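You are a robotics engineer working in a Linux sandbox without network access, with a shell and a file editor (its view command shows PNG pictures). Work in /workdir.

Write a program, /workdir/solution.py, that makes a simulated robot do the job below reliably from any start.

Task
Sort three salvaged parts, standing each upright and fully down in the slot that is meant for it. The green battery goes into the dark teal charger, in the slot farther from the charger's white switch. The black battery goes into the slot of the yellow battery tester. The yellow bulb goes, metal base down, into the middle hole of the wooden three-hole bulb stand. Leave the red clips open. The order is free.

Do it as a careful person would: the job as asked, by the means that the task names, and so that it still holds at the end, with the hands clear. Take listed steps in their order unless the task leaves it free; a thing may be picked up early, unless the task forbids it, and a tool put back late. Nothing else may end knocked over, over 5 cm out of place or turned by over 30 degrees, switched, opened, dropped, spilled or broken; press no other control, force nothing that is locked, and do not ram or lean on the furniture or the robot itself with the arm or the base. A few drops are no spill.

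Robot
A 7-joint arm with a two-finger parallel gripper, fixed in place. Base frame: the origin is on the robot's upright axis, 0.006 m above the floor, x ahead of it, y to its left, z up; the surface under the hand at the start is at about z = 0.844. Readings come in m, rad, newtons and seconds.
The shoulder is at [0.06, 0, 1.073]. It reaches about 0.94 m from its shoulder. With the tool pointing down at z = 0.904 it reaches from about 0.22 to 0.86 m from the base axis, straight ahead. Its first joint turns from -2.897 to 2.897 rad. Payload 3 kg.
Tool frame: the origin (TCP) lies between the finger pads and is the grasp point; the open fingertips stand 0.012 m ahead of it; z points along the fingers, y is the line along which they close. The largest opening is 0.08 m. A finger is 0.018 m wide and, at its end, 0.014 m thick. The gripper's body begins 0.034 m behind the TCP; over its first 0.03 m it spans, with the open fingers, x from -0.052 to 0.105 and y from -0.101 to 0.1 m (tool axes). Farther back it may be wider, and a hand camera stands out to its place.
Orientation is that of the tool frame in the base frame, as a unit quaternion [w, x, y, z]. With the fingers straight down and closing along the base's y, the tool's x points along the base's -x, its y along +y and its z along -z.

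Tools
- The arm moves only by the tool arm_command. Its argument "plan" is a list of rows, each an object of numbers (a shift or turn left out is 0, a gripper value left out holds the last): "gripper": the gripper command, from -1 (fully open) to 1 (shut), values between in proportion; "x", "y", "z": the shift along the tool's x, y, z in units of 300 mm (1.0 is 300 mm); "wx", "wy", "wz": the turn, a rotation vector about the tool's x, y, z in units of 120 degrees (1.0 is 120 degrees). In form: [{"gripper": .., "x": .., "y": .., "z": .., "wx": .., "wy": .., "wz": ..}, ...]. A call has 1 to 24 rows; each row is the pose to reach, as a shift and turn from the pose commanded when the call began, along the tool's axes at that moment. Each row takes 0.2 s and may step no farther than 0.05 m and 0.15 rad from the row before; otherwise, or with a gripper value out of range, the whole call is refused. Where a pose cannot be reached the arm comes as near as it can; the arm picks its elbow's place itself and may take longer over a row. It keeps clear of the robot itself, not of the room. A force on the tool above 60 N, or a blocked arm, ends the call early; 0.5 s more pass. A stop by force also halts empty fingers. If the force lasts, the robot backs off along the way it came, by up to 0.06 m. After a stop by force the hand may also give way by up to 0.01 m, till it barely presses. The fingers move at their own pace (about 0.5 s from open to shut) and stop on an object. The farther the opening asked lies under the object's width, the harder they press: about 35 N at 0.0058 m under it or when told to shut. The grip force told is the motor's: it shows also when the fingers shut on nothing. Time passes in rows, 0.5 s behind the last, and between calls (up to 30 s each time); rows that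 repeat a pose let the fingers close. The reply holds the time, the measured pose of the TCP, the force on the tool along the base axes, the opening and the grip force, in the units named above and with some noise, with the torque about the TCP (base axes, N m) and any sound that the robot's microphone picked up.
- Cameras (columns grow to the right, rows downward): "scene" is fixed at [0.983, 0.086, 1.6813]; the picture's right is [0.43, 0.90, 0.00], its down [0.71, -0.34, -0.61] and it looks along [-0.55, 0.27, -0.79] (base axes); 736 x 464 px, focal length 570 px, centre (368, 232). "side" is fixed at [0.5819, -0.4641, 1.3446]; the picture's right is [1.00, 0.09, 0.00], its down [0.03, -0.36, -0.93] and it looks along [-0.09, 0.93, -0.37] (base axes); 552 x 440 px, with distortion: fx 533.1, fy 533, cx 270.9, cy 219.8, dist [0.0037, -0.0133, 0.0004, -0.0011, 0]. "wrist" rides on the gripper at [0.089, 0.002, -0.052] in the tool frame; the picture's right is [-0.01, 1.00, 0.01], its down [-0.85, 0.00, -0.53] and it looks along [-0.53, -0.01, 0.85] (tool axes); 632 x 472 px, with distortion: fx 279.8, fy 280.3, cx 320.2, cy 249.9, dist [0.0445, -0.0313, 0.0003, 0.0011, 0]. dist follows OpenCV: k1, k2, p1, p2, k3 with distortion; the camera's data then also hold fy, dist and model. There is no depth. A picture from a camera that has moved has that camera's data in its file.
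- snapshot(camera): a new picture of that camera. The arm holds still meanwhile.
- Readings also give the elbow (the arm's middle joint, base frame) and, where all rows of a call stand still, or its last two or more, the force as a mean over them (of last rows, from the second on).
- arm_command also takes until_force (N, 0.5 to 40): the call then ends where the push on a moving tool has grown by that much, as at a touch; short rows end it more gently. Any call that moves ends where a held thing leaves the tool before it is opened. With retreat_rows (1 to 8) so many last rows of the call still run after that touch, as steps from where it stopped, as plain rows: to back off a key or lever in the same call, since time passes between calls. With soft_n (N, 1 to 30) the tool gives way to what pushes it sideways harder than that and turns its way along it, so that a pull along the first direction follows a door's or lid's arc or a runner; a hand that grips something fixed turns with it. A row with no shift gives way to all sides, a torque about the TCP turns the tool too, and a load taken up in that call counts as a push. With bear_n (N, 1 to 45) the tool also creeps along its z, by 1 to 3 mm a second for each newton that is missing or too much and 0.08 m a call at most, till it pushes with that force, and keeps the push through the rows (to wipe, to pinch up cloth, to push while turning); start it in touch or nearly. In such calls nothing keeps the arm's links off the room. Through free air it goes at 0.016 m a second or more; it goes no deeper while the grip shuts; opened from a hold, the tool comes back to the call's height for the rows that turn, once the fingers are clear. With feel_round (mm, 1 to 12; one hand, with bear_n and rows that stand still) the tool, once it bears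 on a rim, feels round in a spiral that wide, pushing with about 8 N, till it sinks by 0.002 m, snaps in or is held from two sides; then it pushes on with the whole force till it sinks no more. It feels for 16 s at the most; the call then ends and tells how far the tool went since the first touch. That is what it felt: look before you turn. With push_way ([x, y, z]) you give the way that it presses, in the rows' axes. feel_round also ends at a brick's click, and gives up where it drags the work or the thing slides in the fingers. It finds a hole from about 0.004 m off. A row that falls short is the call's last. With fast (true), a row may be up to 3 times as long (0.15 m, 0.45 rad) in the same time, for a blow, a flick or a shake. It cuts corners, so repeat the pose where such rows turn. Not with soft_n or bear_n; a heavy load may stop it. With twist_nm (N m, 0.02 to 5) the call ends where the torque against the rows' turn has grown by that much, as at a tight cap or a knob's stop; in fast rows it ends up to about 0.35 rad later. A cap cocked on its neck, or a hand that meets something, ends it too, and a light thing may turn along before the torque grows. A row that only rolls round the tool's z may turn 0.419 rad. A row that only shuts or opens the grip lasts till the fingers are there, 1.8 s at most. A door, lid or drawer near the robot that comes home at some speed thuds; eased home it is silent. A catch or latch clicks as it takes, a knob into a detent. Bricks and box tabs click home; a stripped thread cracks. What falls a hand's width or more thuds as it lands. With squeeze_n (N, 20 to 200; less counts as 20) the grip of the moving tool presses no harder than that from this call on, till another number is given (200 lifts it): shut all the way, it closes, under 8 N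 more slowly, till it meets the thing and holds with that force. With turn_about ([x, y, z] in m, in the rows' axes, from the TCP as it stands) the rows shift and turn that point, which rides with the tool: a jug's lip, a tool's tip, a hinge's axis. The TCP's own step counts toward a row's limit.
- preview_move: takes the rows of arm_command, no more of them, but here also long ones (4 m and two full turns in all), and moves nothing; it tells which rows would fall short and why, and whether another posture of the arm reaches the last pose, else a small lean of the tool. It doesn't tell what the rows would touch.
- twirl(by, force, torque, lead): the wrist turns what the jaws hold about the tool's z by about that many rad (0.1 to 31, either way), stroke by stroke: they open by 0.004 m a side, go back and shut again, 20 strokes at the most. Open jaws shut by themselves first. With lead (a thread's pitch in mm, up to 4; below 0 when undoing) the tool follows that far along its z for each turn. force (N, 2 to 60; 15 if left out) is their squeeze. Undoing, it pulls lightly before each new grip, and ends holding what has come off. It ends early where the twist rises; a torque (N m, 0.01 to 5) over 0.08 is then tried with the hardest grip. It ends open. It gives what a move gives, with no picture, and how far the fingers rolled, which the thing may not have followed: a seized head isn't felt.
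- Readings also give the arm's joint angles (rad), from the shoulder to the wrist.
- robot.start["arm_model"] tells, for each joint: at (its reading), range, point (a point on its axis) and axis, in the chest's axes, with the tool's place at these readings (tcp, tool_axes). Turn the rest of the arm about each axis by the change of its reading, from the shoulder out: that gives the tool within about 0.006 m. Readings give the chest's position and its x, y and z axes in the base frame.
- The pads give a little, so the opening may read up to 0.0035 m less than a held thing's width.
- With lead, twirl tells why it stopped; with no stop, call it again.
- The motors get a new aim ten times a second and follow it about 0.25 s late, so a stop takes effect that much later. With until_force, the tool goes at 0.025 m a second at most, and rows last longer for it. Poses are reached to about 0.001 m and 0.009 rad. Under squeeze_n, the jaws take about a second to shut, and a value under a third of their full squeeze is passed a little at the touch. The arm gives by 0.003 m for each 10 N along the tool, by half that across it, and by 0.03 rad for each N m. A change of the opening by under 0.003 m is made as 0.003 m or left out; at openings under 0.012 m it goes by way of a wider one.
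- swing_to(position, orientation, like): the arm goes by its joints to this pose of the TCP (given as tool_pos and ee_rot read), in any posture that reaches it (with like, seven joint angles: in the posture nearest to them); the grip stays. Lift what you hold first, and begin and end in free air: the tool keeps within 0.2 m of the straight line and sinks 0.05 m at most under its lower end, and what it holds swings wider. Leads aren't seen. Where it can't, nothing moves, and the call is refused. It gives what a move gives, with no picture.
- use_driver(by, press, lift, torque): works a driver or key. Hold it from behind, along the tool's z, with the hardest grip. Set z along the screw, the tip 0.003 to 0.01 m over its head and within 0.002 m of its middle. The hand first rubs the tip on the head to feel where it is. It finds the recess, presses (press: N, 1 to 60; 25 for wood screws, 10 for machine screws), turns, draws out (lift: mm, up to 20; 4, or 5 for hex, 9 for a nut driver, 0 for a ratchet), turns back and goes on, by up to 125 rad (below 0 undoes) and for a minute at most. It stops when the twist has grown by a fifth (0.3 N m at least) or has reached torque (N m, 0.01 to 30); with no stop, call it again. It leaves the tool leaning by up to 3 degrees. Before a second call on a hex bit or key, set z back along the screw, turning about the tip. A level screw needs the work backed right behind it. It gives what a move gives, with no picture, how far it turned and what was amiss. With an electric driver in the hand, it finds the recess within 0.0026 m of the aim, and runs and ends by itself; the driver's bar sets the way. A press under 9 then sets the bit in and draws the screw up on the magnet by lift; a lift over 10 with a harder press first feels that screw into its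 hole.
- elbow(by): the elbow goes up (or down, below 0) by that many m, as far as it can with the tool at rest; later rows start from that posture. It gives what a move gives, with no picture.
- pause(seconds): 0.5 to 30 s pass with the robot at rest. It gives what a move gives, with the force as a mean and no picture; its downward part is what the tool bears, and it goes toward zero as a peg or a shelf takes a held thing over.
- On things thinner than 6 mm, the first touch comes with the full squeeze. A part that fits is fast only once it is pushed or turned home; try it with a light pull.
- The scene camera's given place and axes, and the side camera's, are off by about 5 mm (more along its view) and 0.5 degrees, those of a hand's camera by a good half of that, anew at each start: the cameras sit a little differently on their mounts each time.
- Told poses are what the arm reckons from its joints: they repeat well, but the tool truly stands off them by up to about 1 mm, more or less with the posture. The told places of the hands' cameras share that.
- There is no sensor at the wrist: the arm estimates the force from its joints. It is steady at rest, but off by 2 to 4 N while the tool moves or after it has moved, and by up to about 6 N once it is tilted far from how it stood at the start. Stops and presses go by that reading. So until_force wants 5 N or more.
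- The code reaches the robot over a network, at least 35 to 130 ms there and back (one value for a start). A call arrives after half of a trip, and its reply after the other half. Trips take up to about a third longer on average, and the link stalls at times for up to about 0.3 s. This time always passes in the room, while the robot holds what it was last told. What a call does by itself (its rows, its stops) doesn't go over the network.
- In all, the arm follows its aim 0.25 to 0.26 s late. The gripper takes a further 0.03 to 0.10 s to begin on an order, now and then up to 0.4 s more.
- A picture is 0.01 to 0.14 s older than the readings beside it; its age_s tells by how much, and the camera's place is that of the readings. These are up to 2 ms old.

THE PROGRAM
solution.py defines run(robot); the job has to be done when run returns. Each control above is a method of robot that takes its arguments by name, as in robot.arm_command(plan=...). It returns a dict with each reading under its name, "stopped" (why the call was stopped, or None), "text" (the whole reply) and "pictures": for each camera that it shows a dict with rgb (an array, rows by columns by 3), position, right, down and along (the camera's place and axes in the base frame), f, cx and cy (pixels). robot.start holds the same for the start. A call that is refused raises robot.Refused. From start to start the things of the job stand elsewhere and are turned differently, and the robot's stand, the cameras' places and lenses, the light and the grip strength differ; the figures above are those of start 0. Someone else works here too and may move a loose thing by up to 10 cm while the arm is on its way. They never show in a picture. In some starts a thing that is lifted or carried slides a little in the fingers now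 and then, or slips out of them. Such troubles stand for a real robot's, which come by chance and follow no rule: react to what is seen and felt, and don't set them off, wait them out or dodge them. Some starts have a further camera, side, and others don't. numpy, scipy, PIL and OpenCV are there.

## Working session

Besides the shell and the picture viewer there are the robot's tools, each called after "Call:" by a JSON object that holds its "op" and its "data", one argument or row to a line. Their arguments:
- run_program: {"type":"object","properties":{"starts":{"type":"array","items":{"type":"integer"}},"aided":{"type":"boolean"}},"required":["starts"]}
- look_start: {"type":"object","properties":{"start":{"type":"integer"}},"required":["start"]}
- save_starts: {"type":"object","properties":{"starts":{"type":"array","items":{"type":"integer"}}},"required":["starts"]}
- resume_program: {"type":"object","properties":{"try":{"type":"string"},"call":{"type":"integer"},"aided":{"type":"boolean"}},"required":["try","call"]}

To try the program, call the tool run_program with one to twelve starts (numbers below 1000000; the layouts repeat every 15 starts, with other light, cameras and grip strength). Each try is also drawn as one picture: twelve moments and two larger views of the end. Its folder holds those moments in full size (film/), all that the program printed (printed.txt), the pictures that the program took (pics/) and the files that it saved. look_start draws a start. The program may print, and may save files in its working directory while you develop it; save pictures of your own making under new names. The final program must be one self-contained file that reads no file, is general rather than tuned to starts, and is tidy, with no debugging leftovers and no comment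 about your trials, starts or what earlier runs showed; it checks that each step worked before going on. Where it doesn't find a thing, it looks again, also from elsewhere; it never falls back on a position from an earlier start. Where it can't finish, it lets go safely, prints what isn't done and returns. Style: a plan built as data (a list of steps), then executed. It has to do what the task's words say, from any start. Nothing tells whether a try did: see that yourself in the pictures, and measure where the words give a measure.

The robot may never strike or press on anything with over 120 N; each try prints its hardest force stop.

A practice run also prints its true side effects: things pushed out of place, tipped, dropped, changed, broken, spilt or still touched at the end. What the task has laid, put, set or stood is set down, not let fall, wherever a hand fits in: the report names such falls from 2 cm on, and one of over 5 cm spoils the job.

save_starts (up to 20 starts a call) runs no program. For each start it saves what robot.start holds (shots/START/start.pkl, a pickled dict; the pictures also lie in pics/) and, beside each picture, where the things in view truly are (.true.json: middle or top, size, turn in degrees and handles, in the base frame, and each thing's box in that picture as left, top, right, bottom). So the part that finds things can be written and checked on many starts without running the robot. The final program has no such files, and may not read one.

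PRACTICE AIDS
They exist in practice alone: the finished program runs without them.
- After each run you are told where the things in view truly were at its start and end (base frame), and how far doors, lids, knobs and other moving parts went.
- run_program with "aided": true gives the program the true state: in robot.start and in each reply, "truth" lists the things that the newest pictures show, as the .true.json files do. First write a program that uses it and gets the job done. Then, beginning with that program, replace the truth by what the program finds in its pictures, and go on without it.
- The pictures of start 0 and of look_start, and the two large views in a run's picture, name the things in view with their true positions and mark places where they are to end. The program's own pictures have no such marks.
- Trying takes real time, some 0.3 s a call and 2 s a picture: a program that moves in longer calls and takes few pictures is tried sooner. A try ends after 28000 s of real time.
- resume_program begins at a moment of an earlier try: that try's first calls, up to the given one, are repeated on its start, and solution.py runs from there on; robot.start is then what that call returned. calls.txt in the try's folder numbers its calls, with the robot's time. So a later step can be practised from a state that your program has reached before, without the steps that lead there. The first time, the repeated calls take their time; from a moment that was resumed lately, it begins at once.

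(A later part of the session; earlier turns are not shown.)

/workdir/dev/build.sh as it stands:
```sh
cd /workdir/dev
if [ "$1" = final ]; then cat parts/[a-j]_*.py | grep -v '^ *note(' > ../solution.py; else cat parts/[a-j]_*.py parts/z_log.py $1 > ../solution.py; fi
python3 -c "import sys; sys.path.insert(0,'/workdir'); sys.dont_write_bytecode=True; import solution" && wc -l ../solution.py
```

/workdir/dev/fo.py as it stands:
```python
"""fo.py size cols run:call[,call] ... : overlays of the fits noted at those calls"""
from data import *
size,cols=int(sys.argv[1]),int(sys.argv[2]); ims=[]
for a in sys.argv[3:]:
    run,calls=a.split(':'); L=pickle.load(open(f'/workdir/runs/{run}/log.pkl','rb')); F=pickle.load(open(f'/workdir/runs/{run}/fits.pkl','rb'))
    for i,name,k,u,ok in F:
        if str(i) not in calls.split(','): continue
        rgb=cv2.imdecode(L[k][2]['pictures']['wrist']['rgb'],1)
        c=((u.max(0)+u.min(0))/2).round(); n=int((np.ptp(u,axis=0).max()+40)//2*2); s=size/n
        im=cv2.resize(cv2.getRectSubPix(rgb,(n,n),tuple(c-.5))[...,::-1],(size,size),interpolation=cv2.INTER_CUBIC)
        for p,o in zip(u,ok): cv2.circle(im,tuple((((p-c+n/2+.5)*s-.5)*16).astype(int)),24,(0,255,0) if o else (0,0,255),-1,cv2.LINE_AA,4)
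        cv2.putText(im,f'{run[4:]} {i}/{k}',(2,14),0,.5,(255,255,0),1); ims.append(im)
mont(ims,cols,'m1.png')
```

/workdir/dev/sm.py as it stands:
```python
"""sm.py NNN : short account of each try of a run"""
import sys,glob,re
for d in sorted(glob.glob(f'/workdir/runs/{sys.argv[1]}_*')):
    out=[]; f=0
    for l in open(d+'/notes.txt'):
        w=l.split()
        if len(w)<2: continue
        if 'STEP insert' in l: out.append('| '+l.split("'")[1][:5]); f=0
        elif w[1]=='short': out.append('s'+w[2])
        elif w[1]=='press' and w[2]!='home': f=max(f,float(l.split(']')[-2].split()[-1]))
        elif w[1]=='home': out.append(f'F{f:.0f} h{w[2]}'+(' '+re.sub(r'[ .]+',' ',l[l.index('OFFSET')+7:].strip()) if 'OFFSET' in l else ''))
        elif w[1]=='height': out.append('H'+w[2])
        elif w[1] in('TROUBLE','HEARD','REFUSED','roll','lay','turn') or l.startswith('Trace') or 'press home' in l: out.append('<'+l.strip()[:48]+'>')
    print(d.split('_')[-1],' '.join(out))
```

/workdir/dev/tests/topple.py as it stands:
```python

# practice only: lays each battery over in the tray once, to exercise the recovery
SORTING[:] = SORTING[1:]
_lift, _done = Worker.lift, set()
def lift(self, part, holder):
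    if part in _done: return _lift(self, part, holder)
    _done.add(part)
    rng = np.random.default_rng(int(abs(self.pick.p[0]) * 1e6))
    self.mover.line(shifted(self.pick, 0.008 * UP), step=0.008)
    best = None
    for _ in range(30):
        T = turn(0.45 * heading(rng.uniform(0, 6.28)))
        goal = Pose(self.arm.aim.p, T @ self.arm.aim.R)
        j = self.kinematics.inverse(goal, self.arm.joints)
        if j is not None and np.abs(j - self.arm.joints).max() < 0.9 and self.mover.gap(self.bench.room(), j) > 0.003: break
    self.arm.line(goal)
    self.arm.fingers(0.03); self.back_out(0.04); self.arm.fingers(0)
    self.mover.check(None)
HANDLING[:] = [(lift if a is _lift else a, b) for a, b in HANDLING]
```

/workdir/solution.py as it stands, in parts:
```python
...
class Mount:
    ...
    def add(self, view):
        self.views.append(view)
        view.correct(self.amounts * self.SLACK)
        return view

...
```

View /workdir/runs/033_start2002/film.png

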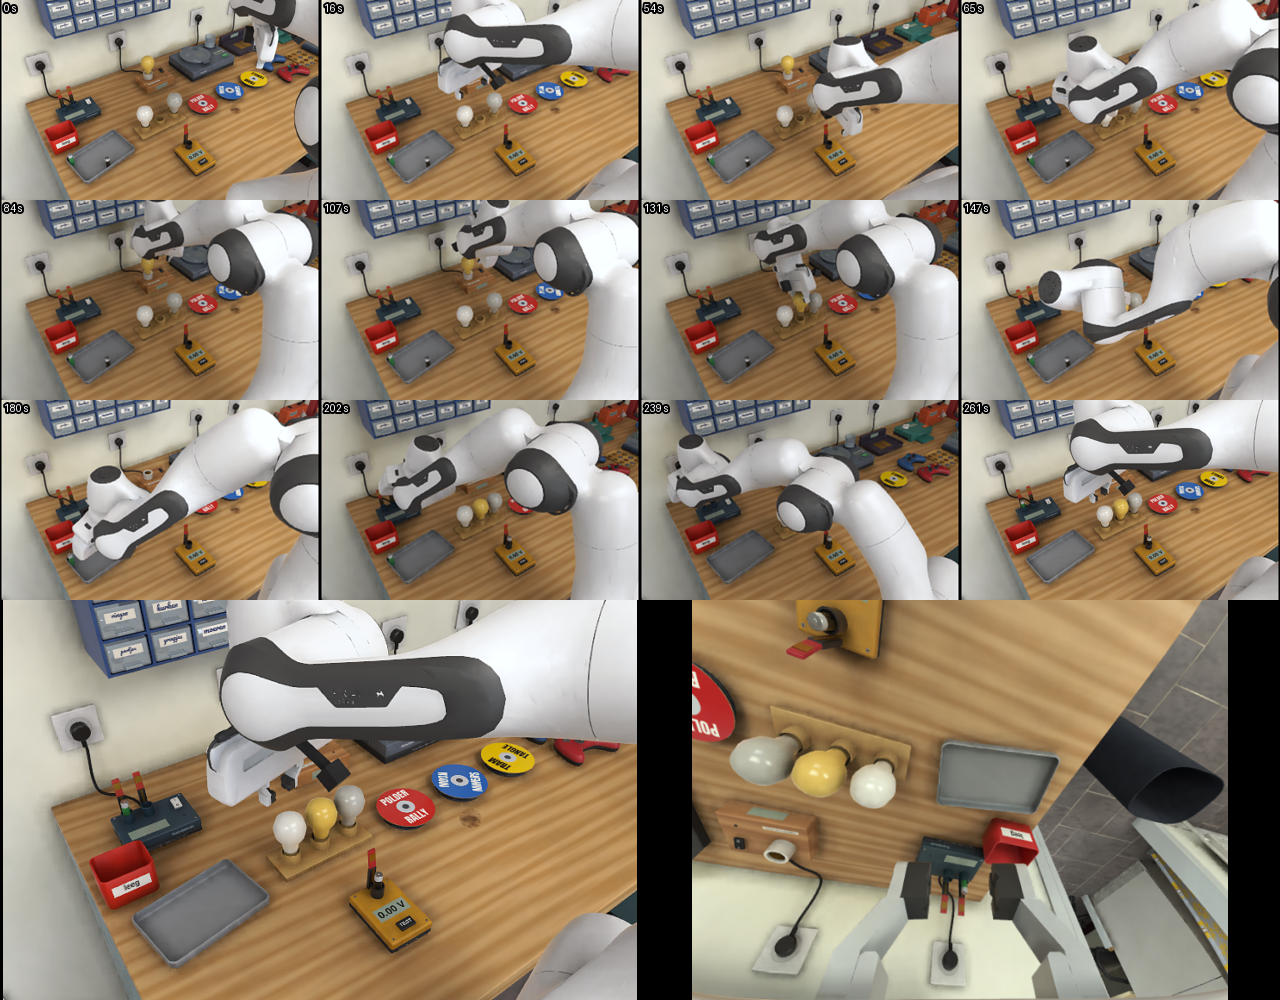

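```bash
cd /workdir/dev; python3 sm.py 033 | cut -c1-260; sed -n '/STEP grasp (.green/,$p' ../runs/033_start2002/notes.txt | cut -c1-160
```

```text
start2000 | yello s1.2 F7 h1.2 H0.3 | black s-1.0 F11 h-1.1 H0.3 | green s6.4 F17 h-0.7 H0.1
start2001 | yello s-1.9 F6 h-1.9 H-0.8 | black s-1.1 F12 h-1.1 H-0.5 | green s0.9 F5 h0.8 H0.7
start2002 | yello s-0.5 F8 h-0.5 H-0.3 | black s-0.7 F7 h-0.7 H-0.5 | green s18.7 <[135] TROUBLE it met the rim of the slot> | green s4.5 F22 h-0.7 H0.4
start2003 | yello s-1.0 F7 h-1.0 H-0.7 | black s-0.8 F7 h-0.9 H-0.7 | green s0.4 F4 h-0.4 H0.1
start2004 | yello s0.1 F5 h0.1 H-0.2 | black s2.8 F15 h0.3 H0.0 | green s-0.2 F4 h-0.2 H-0.2
start2005 | yello s-1.9 F6 h-1.9 H-0.2 | black s-0.3 F11 h-0.3 H0.7 | green s0.1 F4 h-0.9 H-0.0
start2006 | yello s-1.0 F12 h-1.0 H-0.5 | black s-0.6 F11 h-0.6 H-0.3 <[125] TROUBLE it slid in the fingers> | green s0.2 F7 h0.2 H0.7
start2007 | yello s-0.1 F9 h-0.1 H-0.2 | black s-0.4 F12 h-0.5 H0.2 | green s0.0 F5 h0.0 H0.2
start2008 | yello s-0.4 F8 h-0.4 H-0.4 | black s-0.4 F6 h-0.4 H-0.0 <[131] TROUBLE it slipped out of the fingers> | green s-0.4 F6 h-0.4 H-0.3
start2009 | yello s-0.9 F8 h-0.9 H-0.5 | black s0.1 F11 h0.0 H-0.2 | green s5.1 F11 h-0.4 H0.0
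start2010 | yello s-0.3 F9 h-0.3 H-0.4 <[87] TROUBLE it slid in the fingers> <[112] TROUBLE it slid in the fingers> | black s-0.9 F9 h-0.9 H-0.2 <[175] TROUBLE it slid in the fingers> | green s-0.8 F6 h-0.8 H-0.4
start2011 | yello s-0.8 F7 h-0.8 H-1.0 | black s-0.8 F6 h-0.8 H-0.4 | green s0.1 F3 h-0.1 H-0.6
[118] STEP grasp ('green battery', 'charger')
[120] travel 1 [-0.26  0.18 -0.01  2.23 -0.12  0.47 -2.82] off 0.01
[121] measure green battery 1 [ 0.652 -0.17   0.902] moved [0.5 0.2 0.4] support 0.78 
[123] measure green battery 1 [ 0.652 -0.171  0.902] moved [ 0.5 -0.2  0.5] support 0.82 
[124] STEP lift ('green battery', 'charger')
[126] in hand [ 3.3 -0.3 -3.9] [-0.1  0.2] support 0.75
[126] in hand [ 2.8  0.  -3.7] [ 0.  -2.7] support 0.87
[127] STEP carry ('green battery', 'charger')
[129] travel 2 [-0.46  0.59 -0.    1.57 -0.17  0.68 -2.69] off 0.0
[130] in hand [ 3.   0.2 -4. ] [ 0.  -0.4] support 0.83
[130] measure charger 1 [ 0.771 -0.385  0.89 ] moved [-0.3  0.1  1. ] support 0.91 
[130] STEP insert ('green battery', 'charger')
[132] short 18.7 True [-1.7  1.6 -0.5]
[135] TROUBLE it met the rim of the slot
[135] STEP carry ('green battery', 'charger')
[136] travel 1 [-0.47  0.58  0.01  1.58 -0.18  0.67 -2.68] off 0.01
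[137] in hand [ 2.9  0.2 -3.4] [ 0.  -0.4] support 0.85
[137] measure charger 1 [ 0.772 -0.386  0.889] moved [ 1.1 -0.5  0.6] support 0.90 
[137] STEP insert ('green battery', 'charger')
[139] short 4.5 True [-2.1  0.9 -0.3]
[140] press [-0.168  0.147  0.   ] [-2.7  1.   3.7]
[141] press [-0.268  0.247 -0.1  ] [-3.4  1.8  8.9]
[142] press [-0.368  0.347 -0.1  ] [-4.5  2.4 12.9]
[143] press [-0.468  0.347 -0.3  ] [-6.9  3.4 18.2]
[144] press [-0.368  0.747 -2.9  ] [-8.1  4.3 20.1]
[145] press [-0.268  0.747 -5.2  ] [-6.4  4.8 22.2]
[146] home -0.7
[146] STEP release ('green battery', 'charger')
[148] STEP inspect ('green battery', 'charger')
[148] look green battery 1.2 0.65
[149] travel 1 [-0.59  0.44  0.03  1.76  0.25  0.63 -2.82] off 0.02
[150] look green battery -1.2 1.01
[153] travel 2 [-0.2   0.8  -0.04  1.23 -0.71  1.09 -1.84] off 0.03
[154] measure green battery 2 [ 0.772 -0.386  0.931] moved [ 0.7 -0.4  0.4] support 0.79 
[154] measure green battery 2 [ 0.772 -0.386  0.931] moved [ 0.7 -0.4 -4.5] support 0.75 
[154] measure green battery 2 [ 0.772 -0.386  0.943] moved [ 0.5 -0.4  0.4] support 0.30 
[154] height 0.4
[154] STEP withdraw ()
[157] travel 1 [-0.51 -0.44 -0.02  2.3  -0.01  1.28  0.01] off 0.03
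cpu 96.8
```

```bash
cd /workdir/dev; sed -i 's/def lift(self, part, holder):/def lift(self, part, holder=None):/' tests/topple.py; sh build.sh tests/topple.py; sed -n '/^class Arm/,$p' parts/b_arm.py
```

```text
1827 ../solution.py
class Arm:
    """Moves the robot and keeps its latest readings."""

    OPEN = 0.08

    def __init__(self, robot):
        self.robot = robot
        self.kinematics = Kinematics(robot.start)
        self.reply = robot.start
        self.aim = self.pose

    @property
    def pose(self):
        w, x, y, z = self.reply["ee_rot"]
        return Pose(np.array(self.reply["tool_pos"]), Rotation.from_quat([x, y, z, w]).as_matrix())

    @property
    def joints(self):
        return np.array(self.reply["joint angles"])

    @property
    def opening(self):
        return self.reply["gripper_width"]

    @property
    def force(self):
        return np.array(self.reply["wrist_force"])

    def call(self, control, aim, **arguments):
        """Runs one control; tells why it was stopped, if it was."""
        try:
            self.reply = getattr(self.robot, control)(**arguments)
        except self.robot.Refused as refusal:
            raise NoWay(f"the robot refused a move ({refusal})") from refusal
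        self.aim = self.pose if self.reply["stopped"] else aim
        return self.reply["stopped"]

    def line(self, goal, step=0.03, **options):
        """Goes straight to the goal, by the given length per row."""
        shift = self.aim.R.T @ (goal.p - self.aim.p)
        twist = turn_vector(self.aim.R.T @ goal.R)
        count = int(np.clip(np.ceil(max(np.linalg.norm(shift) / step, np.linalg.norm(twist) / 0.12)), 1, 24))
        whole = np.r_[shift / 0.3, twist / np.radians(120)]
        rows = [dict(zip(("x", "y", "z", "wx", "wy", "wz"), (whole * k / count).tolist()))
                for k in range(1, count + 1)]
        return self.call("arm_command", goal, plan=rows, **options)

    def feel(self, goal, force):
        """Shifts slowly to the goal; tells whether that much force stopped it on the way."""
        start = self.aim
        stopped = self.line(goal, step=0.004, until_force=force)
        if stopped:
            way = unit(goal.p - start.p)
            self.aim = Pose(start.p + way * (way @ (self.pose.p - start.p)), goal.R)
        return bool(stopped)

    def press_down(self, height, force):
        """Presses down in steps, till one step after the tool is that low or till it pushes that hard."""
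        start = self.aim
        for _ in range(16):
            low_enough = self.pose.p[2] < height
            stopped = self.line(shifted(self.aim, -0.0035 * UP))
            note("press", (self.pose.p - start.p) * 1e3, self.force)
            if low_enough or stopped or self.force[2] > force:
                break
        self.line(shifted(start, (self.pose.p[2] - start.p[2]) * UP), step=0.015)

    def swing(self, goal, joints):
        x, y, z, w = Rotation.from_matrix(goal.R).as_quat().tolist()
        return self.call("swing_to", goal, position=goal.p.tolist(), orientation=[w, x, y, z], like=joints.tolist())

    def fingers(self, opening, **options):
        command = float(np.clip(1 - 2 * opening / self.OPEN, -1, 1))
        return self.call("arm_command", self.aim, plan=[{"gripper": command}] * 2, **options)
```

Call:
{"op": "run_program", "data": {
  "starts": [1001,121],
  "aided": true
}}

```text
start 1001: the program ran to its end; ended at 1011 s after 667 calls; force stops 0; side effects: none; picture: runs/034_start1001/film.png
truly, at the start (base frame, m): rechargeable battery middle [0.543, 0.127, 0.871], turned -59.0 degrees; left charger slot top [0.831, 0.197, 0.876], turned -89.0 degrees; alkaline battery middle [0.584, 0.114, 0.871], turned 111.0 degrees; battery tester slot top [0.438, -0.104, 0.87], turned -94.0 degrees; light bulb middle [0.84, -0.188, 0.935], turned -89.0 degrees; middle bulb stand hole top [0.609, -0.085, 0.853], turned -70.0 degrees; battery tester clip middle [0.459, -0.105, 0.938], turned to 100.0 degrees (shut 0.0, open 100.0); battery tester button middle [0.362, -0.099, 0.873], slid to -0.0 (shut 0.0, open 0.003); battery tester middle [0.402, -0.101, 0.881], turned -94.0 degrees; game disc middle [0.583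, -0.294, 0.863], turned -89.0 degrees; disc rest middle [0.583, -0.294, 0.852], turned -89.0 degrees; light bulb middle [0.632, -0.147, 0.907], turned -70.0 degrees; light bulb middle [0.586, -0.023, 0.907], turned -70.0 degrees; game disc middle [0.586, -0.449, 0.863], turned -39.0 degrees; disc rest middle [0.586, -0.449, 0.852], turned -89.0 degrees; bulb stand middle [0.609, -0.085, 0.859], turned -70.0 degrees
truly, at the end (base frame, m): rechargeable battery middle [0.832, 0.196, 0.901], turned -95.0 degrees; left charger slot top [0.831, 0.197, 0.876], turned -89.0 degrees; alkaline battery middle [0.438, -0.105, 0.895], turned -56.0 degrees; battery tester slot top [0.438, -0.104, 0.87], turned -94.0 degrees; light bulb middle [0.84, -0.188, 0.935], turned -89.0 degrees; middle bulb stand hole top [0.609, -0.085, 0.853], turned -70.0 degrees; light bulb middle [0.586, -0.023, 0.907], turned -70.0 degrees; battery tester clip middle [0.459, -0.105, 0.938], turned to 100.0 degrees (shut 0.0, open 100.0); battery tray middle [0.583, 0.155, 0.852], turned -69.0 degrees; battery tester button middle [0.362, -0.099, 0.873], slid to -0.0 (shut 0.0, open 0.003); battery tester middle [0.402, -0.101, 0.881], turned -94.0 degrees; light bulb middle [0.632, -0.147, 0.907], turned -70.0 degrees; bulb stand middle [0.609, -0.085, 0.859], turned -70.0 degrees; used battery box middle [0.695, 0.249, 0.878], turned -89.0 degrees; right charger clip middle [0.854, 0.157, 0.944], turned to 100.0 degrees (shut 0.0, open 100.0); spare drawer knob middle [0.905, 0.049, 1.172], turned -24.0 degrees
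truly, parts that move: battery tester clip turns from 0 (shut) to 100 (open) degrees: 100 at the start, 100 to 100 on the way, 100 at the end; battery tester button slides from 0 (shut) to 3 (open) mm: -0 at the start, -0 to -0 on the way, -0 at the end; top left bench drawer slides from 0 (shut) to 560 (open) mm: 0 at the start, 0 to 0 on the way, 0 at the end; battery charger switch turns from -12 (shut) to 12 (open) degrees: -12 at the start, -12 to -12 on the way, -12 at the end; right charger clip turns from 0 (shut) to 100 (open) degrees: 100 at the start, 100 to 100 on the way, 100 at the end; left charger clip turns from 0 (shut) to 100 (open) degrees: 100 at the start, 100 to 100 on the way, 100 at the end; blue cabinet drawer in the fifth row and first col slides from 0 (shut) to 95 (open) mm: 0 at the start, 0 to 0 on the way, 0 at the end; blue cabinet drawer in the fifth row and second co slides from 0 (shut) to 95 (open) mm: 0 at the start, 0 to 0 on the way, 0 at the end
Trying again: standing the black battery in the tester, as it slipped out of the fingers.
Trying again: standing the black battery in the tester, as a move ended early (stopped in row 8: the force on the tool changed by as much as was asked; the commanded pose now lies on the row's line, as far along as the tool got).
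Trying again: standing the green battery in the charger, as it slipped out of the fingers.
Trying again: standing the green battery in the charger, as it slipped out of the fingers.
Trying again: standing the green battery in the charger, as it slipped out of the fingers.
Trying again: standing the green battery in the charger, as it slipped out of the fingers.
Trying again: standing the green battery in the charger, as it slipped out of the fingers.

start 121: the program ran to its end; ended at 486 s after 330 calls; force stops 0; side effects: none; picture: runs/034_start121/film.png
truly, at the start (base frame, m): rechargeable battery middle [0.575, 0.301, 0.887], turned -164.0 degrees; left charger slot top [0.822, 0.41, 0.891], turned -85.0 degrees; alkaline battery middle [0.589, 0.37, 0.887], turned -31.0 degrees; battery tester slot top [0.448, 0.086, 0.885], turned -98.0 degrees; light bulb middle [0.857, 0.027, 0.95], turned -85.0 degrees; middle bulb stand hole top [0.612, 0.107, 0.869], turned -94.0 degrees; battery tester clip middle [0.47, 0.083, 0.953], turned to 100.0 degrees (shut 0.0, open 100.0); battery tester button middle [0.373, 0.096, 0.888], slid to -0.0 (shut 0.0, open 0.003); battery tester middle [0.413, 0.091, 0.896], turned -98.0 degrees; battery tray middle [0.565, 0.371, 0.867], turned -78.0 degrees; light bulb middle [0.616, 0.173, 0.922], turned -94.0 degrees
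truly, at the end (base frame, m): rechargeable battery middle [0.822, 0.41, 0.917], turned 1.0 degrees; left charger slot top [0.822, 0.41, 0.891], turned -85.0 degrees; alkaline battery middle [0.448, 0.085, 0.911], turned -4.0 degrees; battery tester slot top [0.448, 0.086, 0.885], turned -98.0 degrees; light bulb middle [0.857, 0.027, 0.95], turned -85.0 degrees; middle bulb stand hole top [0.612, 0.107, 0.869], turned -94.0 degrees; battery tester clip middle [0.47, 0.083, 0.954], turned to 100.0 degrees (shut 0.0, open 100.0); light bulb middle [0.616, 0.173, 0.922], turned -94.0 degrees; battery tester button middle [0.373, 0.096, 0.888], slid to -0.0 (shut 0.0, open 0.003); light bulb middle [0.608, 0.041, 0.922], turned -94.0 degrees; battery tester middle [0.413, 0.091, 0.896], turned -98.0 degrees; bulb stand middle [0.612, 0.107, 0.874], turned -94.0 degrees; battery tray middle [0.578, 0.372, 0.867], turned -80.0 degrees; game disc middle [0.607, -0.096, 0.879], turned -85.0 degrees; disc rest middle [0.607, -0.096, 0.868], turned -85.0 degrees
truly, parts that move: battery tester clip turns from 0 (shut) to 100 (open) degrees: 100 at the start, 100 to 100 on the way, 100 at the end; battery tester button slides from 0 (shut) to 3 (open) mm: -0 at the start, -0 to -0 on the way, -0 at the end; top left bench drawer slides from 0 (shut) to 560 (open) mm: 0 at the start, 0 to 0 on the way, 0 at the end; battery charger switch turns from -12 (shut) to 12 (open) degrees: -12 at the start, -12 to -12 on the way, -12 at the end; right charger clip turns from 0 (shut) to 100 (open) degrees: 100 at the start, 100 to 100 on the way, 100 at the end; left charger clip turns from 0 (shut) to 100 (open) degrees: 100 at the start, 100 to 100 on the way, 100 at the end;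 blue cabinet drawer in the fifth row and first col slides from 0 (shut) to 95 (open) mm: 0 at the start, 0 to 0 on the way, 0 at the end; second left bench drawer slides from 0 (shut) to 560 (open) mm: 0 at the start, 0 to 0 on the way, 0 at the end
Trying again: standing the black battery in the tester, as it slipped out of the fingers.
Trying again: standing the green battery in the charger, as it slipped out of the fingers.
```

```bash
cd /workdir/dev; sed -n '/STEP grasp (.green/,$p' ../runs/034_start1001/notes.txt | grep "TROUBLE\|turn up\|lay open\|roll\|in hand\|HEARD\|STEP grasp\|STEP lift\|STEP carry\|colour green" | awk '!s[$1 $2]++' | cut -c1-150; cat rd.py
```

```text
[488] STEP grasp ('green battery', 'charger')
[495] STEP lift ('green battery', 'charger')
[501] TROUBLE it slipped out of the fingers
[515] colour green battery [0.441 0.586] 0.47 0.44
[529] lay open LowGrip(along=-0.002, aside=0, yaw=3.141592653589793, skew=0, pitch=0.25, opening=0.023) 0.8 [0.397 0.197 0.848]
[541] in hand [-0.6  0.3  6.8] [0.1 1.6] support 0.78 ERR [0.4 0.2 0.1]
[551] colour green battery [0.507 0.563] 0.44 0.47
[565] turn up [0.447 0.127 0.883] [0.39, 0.39, 0.39, 0.35, 0.39, 0.4, 0.37, 0.39] [ 0.787  0.387 -0.015  2.328 -0.996  1.519 -0.373]
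[577] in hand [ 0.4 -0.2  6.7] [-0.  -2.2] support 0.80 ERR [0.4 0.6 0.2]
[580] TROUBLE it slipped out of the fingers
[593] colour green battery [0.003 0.23 ] 0.12 0.03
[607] turn up [0.437 0.127 0.883] [0.39, 0.39, 0.39, 0.36, 0.4, 0.37, 0.39, 0.39] [ 0.805  0.368 -0.015  2.361 -0.997  1.512 -0.361]
[619] in hand [-1.8  0.3  7.3] [ 0.  -1.8] support 0.74 ERR [-1.5 -1.   0. ]
[625] in hand [-2.1  0.2  8. ] [-0.  -0.8] support 0.90 ERR [ 0.  -1.2 -1.3]
[635] colour green battery [0.311 0.241] 0.54 0.19
[635] STEP grasp ('green battery', 'charger')
[642] STEP lift ('green battery', 'charger')
[644] in hand [ 2.9  0.1 -4.5] [ 0.  -0.2] support 0.93 ERR [-0.3 -0.  -1.1]
[645] STEP carry ('green battery', 'charger')
[649] in hand [ 3.2 -0.1 -5. ] [-0.1  0. ] support 0.79 ERR [-0.1 -0.4 -0.1]
import pickle,sys,numpy as np
run=sys.argv[1]; L=pickle.load(open(f'/workdir/runs/{run}/log.pkl','rb'))
for rng in sys.argv[2:]:
    a,b=map(int,rng.split('-'))
    for i in range(a,min(b+1,len(L))):
        n,kw,r=L[i]
        if 'tool_pos' in r:
            t=[(x['name'][:5],np.round((np.array(x['centre'])-r['tool_pos'])*1e3,1).tolist()) for x in r.get('truth',[]) if x['name'] in('rechargeable battery','alkaline battery','light bulb') and np.linalg.norm(np.array(x['centre'])-r['tool_pos'])<.12]
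            print(i,n[:5],r['time_s'],r['tool_pos'],r['gripper_width'],r['gripper_force'],r['wrist_force'],r['stopped'] or '',r.get('sound',''),t)
        else: print(i,n)
```

```bash
cd /workdir/dev; sed -n '/STEP clear_hand (.green/,/STEP grasp (.green/p' ../runs/034_start1001/notes.txt | grep "TROUBLE\|turn up\|lay open\|roll\|in hand\|HEARD\|STEP grasp\|STEP lift\|STEP carry\|colour green" | awk '!s[$1 $2]++' | cut -c1-130 | head -24; python3 rd.py 034_start1001 574-580 | cut -c1-150; grep "^\[593\]" ../runs/034_start1001/notes.txt | cut -c1-200; python3 fo.py 300 4 034_start1001:593
```

```text
[261] colour green battery [0.584 0.56 ] 0.57 0.52
[275] lay open LowGrip(along=-0.033, aside=0, yaw=0, skew=0, pitch=0, opening=0.023) 0.35 [0.397 0.186 0.848]
[297] colour green battery [0.26  0.552] 0.2 0.01
[311] turn up [0.437 0.107 0.883] [0.44, 0.43, 0.45, 0.45, 0.44, 0.39, 0.44, 0.43] [ 0.76   0.346 -0.014  2.388 -0.998  1.494 -0.3
[322] TROUBLE it slipped out of the fingers
[334] colour green battery [0.395 0.369] 0.39 0.31
[348] turn up [0.407 0.097 0.883] [0.44, 0.44, 0.45, 0.45, 0.44, 0.4, 0.44, 0.39] [ 0.785  0.297 -0.013  2.471 -0.965  1.487 -0.32
[359] TROUBLE it slipped out of the fingers
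[371] colour green battery [0.537 0.57 ] 0.47 0.51
[385] turn up [0.407 0.097 0.883] [0.43, 0.42, 0.43, 0.39, 0.43, 0.42, 0.43, 0.43] [ 0.787  0.301 -0.013  2.469 -0.966  1.492 -0.3
[395] in hand [-0.5 -0.1  6.7] [-0.  -1.8] support 0.93 ERR [-0.4 -0.7 -0.4]
[397] TROUBLE it slipped out of the fingers
[410] colour green battery [0.553 0.558] 0.55 0.48
[424] turn up [0.417 0.097 0.883] [0.43, 0.43, 0.44, 0.4, 0.44, 0.42, 0.43, 0.43] [ 0.768  0.318 -0.014  2.438 -0.967  1.497 -0.33
[435] TROUBLE it slipped out of the fingers
[447] colour green battery [0.525 0.568] 0.56 0.48
[461] turn up [0.417 0.097 0.883] [0.43, 0.43, 0.4, 0.43, 0.44, 0.41, 0.43, 0.43] [ 0.767  0.319 -0.014  2.436 -0.965  1.498 -0.33
[472] in hand [-0.3 -0.2  6.8] [-0.1 -1.2] support 0.91 ERR [-0.3 -0.2  0. ]
[477] in hand [-1.8  0.2  8.7] [ 0.1 -0.4] support 0.79 ERR [ 0.4 -0.7 -1.6]
[488] colour green battery [0.309 0.417] 0.68 0.25
[488] STEP grasp ('green battery', 'charger')
[515] colour green battery [0.441 0.586] 0.47 0.44
[529] lay open LowGrip(along=-0.002, aside=0, yaw=3.141592653589793, skew=0, pitch=0.25, opening=0.023) 0.8 [0.397 0.197 0.848]
[541] in hand [-0.6  0.3  6.8] [0.1 1.6] support 0.78 ERR [0.4 0.2 0.1]
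574 arm_c 881.5 [0.4004, 0.1967, 0.8556] 0.0237 0.1 [0.5, -0.2, 0.3]   [('recha', [-14.4, -11.7, -7.6])]
575 arm_c 882.7 [0.4004, 0.1967, 0.8556] 0.0126 25.8 [0.6, -0.2, 0.2]   [('recha', [-13.4, -12.7, -5.6])]
576 arm_c 884.3 [0.3999, 0.1967, 0.8913] 0.0126 26.3 [0.7, 0.1, -0.2]   [('recha', [-13.9, -12.7, -6.3])]
577 snapshot
578 arm_c 885.9 [0.4097, 0.2053, 0.9391] 0.0126 25.9 [0.9, 0.2, 0.2]   [('recha', [-13.7, -12.3, -6.1])]
579 swing 887.7 [0.3996, 0.2011, 0.941] 0.0 20.3 [0.5, 0.9, -0.6] the held thing left the tool; the commanded pose is now the measured one  [('recha',
580 snapshot
[593] candidates green battery 2 [(1.19, array([0.399, 0.203, 0.848])), (0.76, array([0.367, 0.187, 0.847])), (0.74, array([0.412, 0.204, 0.853]))]
[593] measure green battery 2 [0.4   0.202 0.845] moved [-0.   0.6 -2.8] support 0.55 [0.762 0.646 0.049] ERR [ 2.8 -5.1 -3.5]
[593] colour green battery [0.003 0.23 ] 0.12 0.03
[593] measure green battery 2 [0.399 0.204 0.849] moved [0.1 0.4 0.7] support 0.85 [0.877 0.48  0.011] ERR [ 0.5 -0.5  0.4]
[593] colour green battery [0.274 0.288] 0.19 0.25
[593] measure green battery 2 [0.368 0.186 0.848] moved [ 0.3 -0.5  0.6] support 0.77 [-0.878 -0.479 -0.014] ERR [-1.5 -1.6  0.2]
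[593] colour green battery [0.106 0.118] -0.2 -0.25
[593] measure green battery 2 [0.402 0.203 0.846] moved [-10.5  -1.2  -6.7] support 0.54 [ 0.889  0.458 -0.008] ERR [ 3.  -0.8 -2. ]
[593] colour green battery [0.213 0.362] 0.06 0.22
[593] STEP stand_up ('green battery', 'charger')
[593] look tray 0.9 0.56
```

View /workdir/dev/m1.png

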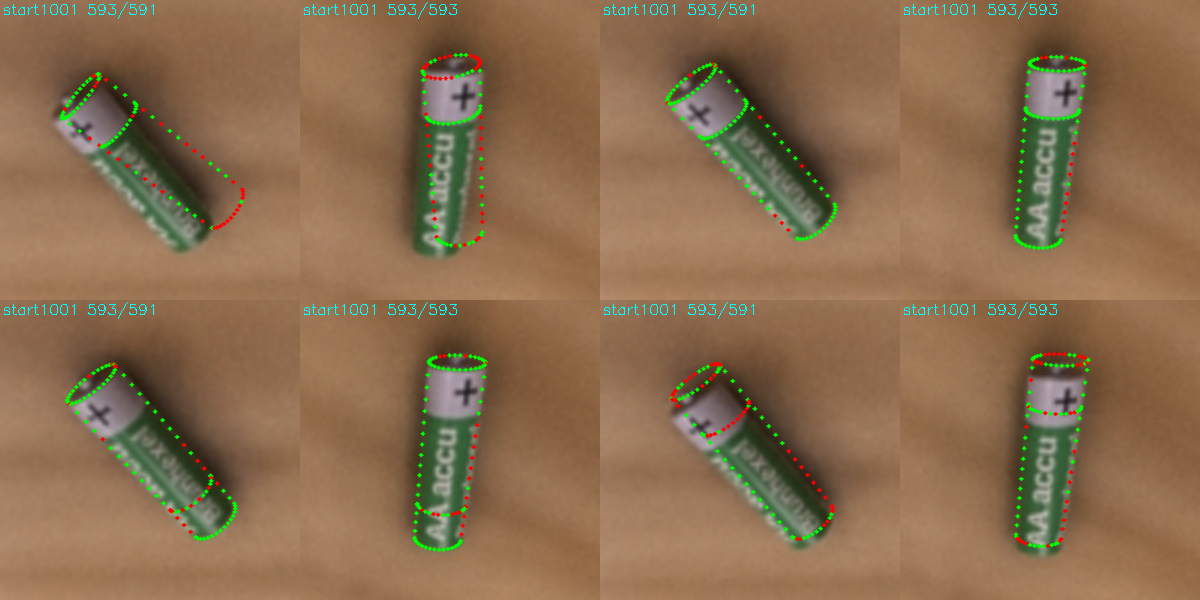

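```bash
cd /workdir/dev; sh build.sh final; cd ..; awk 'length>120' solution.py | wc -l; grep -n -i "note(\|truth\|open(\|pickle\|sleep\|debug\|trial\|practice\|TODO\|earlier\|start [0-9]" solution.py; grep -n "print(" solution.py; python3 - <<'EOF'
import ast,re,builtins
s=open('/workdir/solution.py').read(); t=ast.parse(s)
defs=set()
for n in ast.walk(t):
    if isinstance(n,(ast.FunctionDef,ast.ClassDef)): defs.add(n.name)
    elif isinstance(n,ast.Name) and isinstance(n.ctx,ast.Store): defs.add(n.id)
    elif isinstance(n,ast.arg): defs.add(n.arg)
    elif isinstance(n,ast.alias): defs.add(n.asname or n.name)
used={n.id for n in ast.walk(t) if isinstance(n,ast.Name) and isinstance(n.ctx,ast.Load)}
attrs={n.attr for n in ast.walk(t) if isinstance(n,ast.Attribute)}
print('undefined',used-defs-set(dir(builtins))); print('unused',defs-used-attrs)
EOF
grep -n "#" solution.py | grep -v -- "-----" | cut -c1-150; md5sum solution.py
```

```text
1720 ../solution.py
0
1555:    def lay_in_the_open(self, room, part, places, pick, grip):
1606:                self.lay_in_the_open(room, part, places, fetching.pose, fetching.how)
1698:            print(f"Trying again: {step.goal}, as {trouble}.")
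1720:        print(f"Not done: {goal}, as {reason}.")
undefined {'refusal', 'trouble'}
unused {'_', 'run', '__init__'}
359:# An edge sample is a row: point (3), direction along the edge (3), direction outward (3),
360:# and the change of colour to expect on the way out (3; zero where it is unknown).
488:            # The whole shape is slid to its best place first, so that samples agree on their edges.
556:# A holder's origin is the floor of the slot that is to be filled, with y toward its back.
557:# A part's origin lies on its axis, in the battery's cap or the bulb's globe, with z toward its top.
564:# The tilt of a bulb that rests against the rim of its hole, and of one that lies on the table.
567:# Along the charger: the slot to be filled lies at 0, then comes the other slot, then the white switch.
657:# The charger stands with its back to the wall, under the front of a hanging cabinet.
666:# What a box-like thing looks like from above: patches (left, right, front, back in mm; colour),
667:# the first of which holds the rest.
674:# Heights over the table.
900:# edges, body and spot tell what a thing is like; middle is where to look at, from that distance.
914:# A grip round a lying part: where along and beside its axis, the hand's yaw against that axis, how far the closing
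915:# fingers have to turn the part, the hand's pitch, and its opening.
919:    "opening", "squeeze",   # the fingers before and after they close on it
920:    "sunk",                 # how near its seat it must be to have passed the slot's rim
921:    "waist", "in_hand",     # the height on its axis by which it is held, and that point in the tool frame
922:    "play",                 # how loosely it sits there
923:    "slips",                # how it may have slid along its axis and turned about its x and y
924:    "stand_offs",           # shifts from the slot at which the camera sees both it and the slot
925:    "grips",                # the hand's pitch, its roll, and its yaw against the holder's back, in degrees
926:    "fetching", "turning",  # grips by which it is moved and stood up when it lies
1660:# Each action, and the action from which to go on when it fails.
59bfb63bde8ccef2447792c1dd017487  solution.py
```

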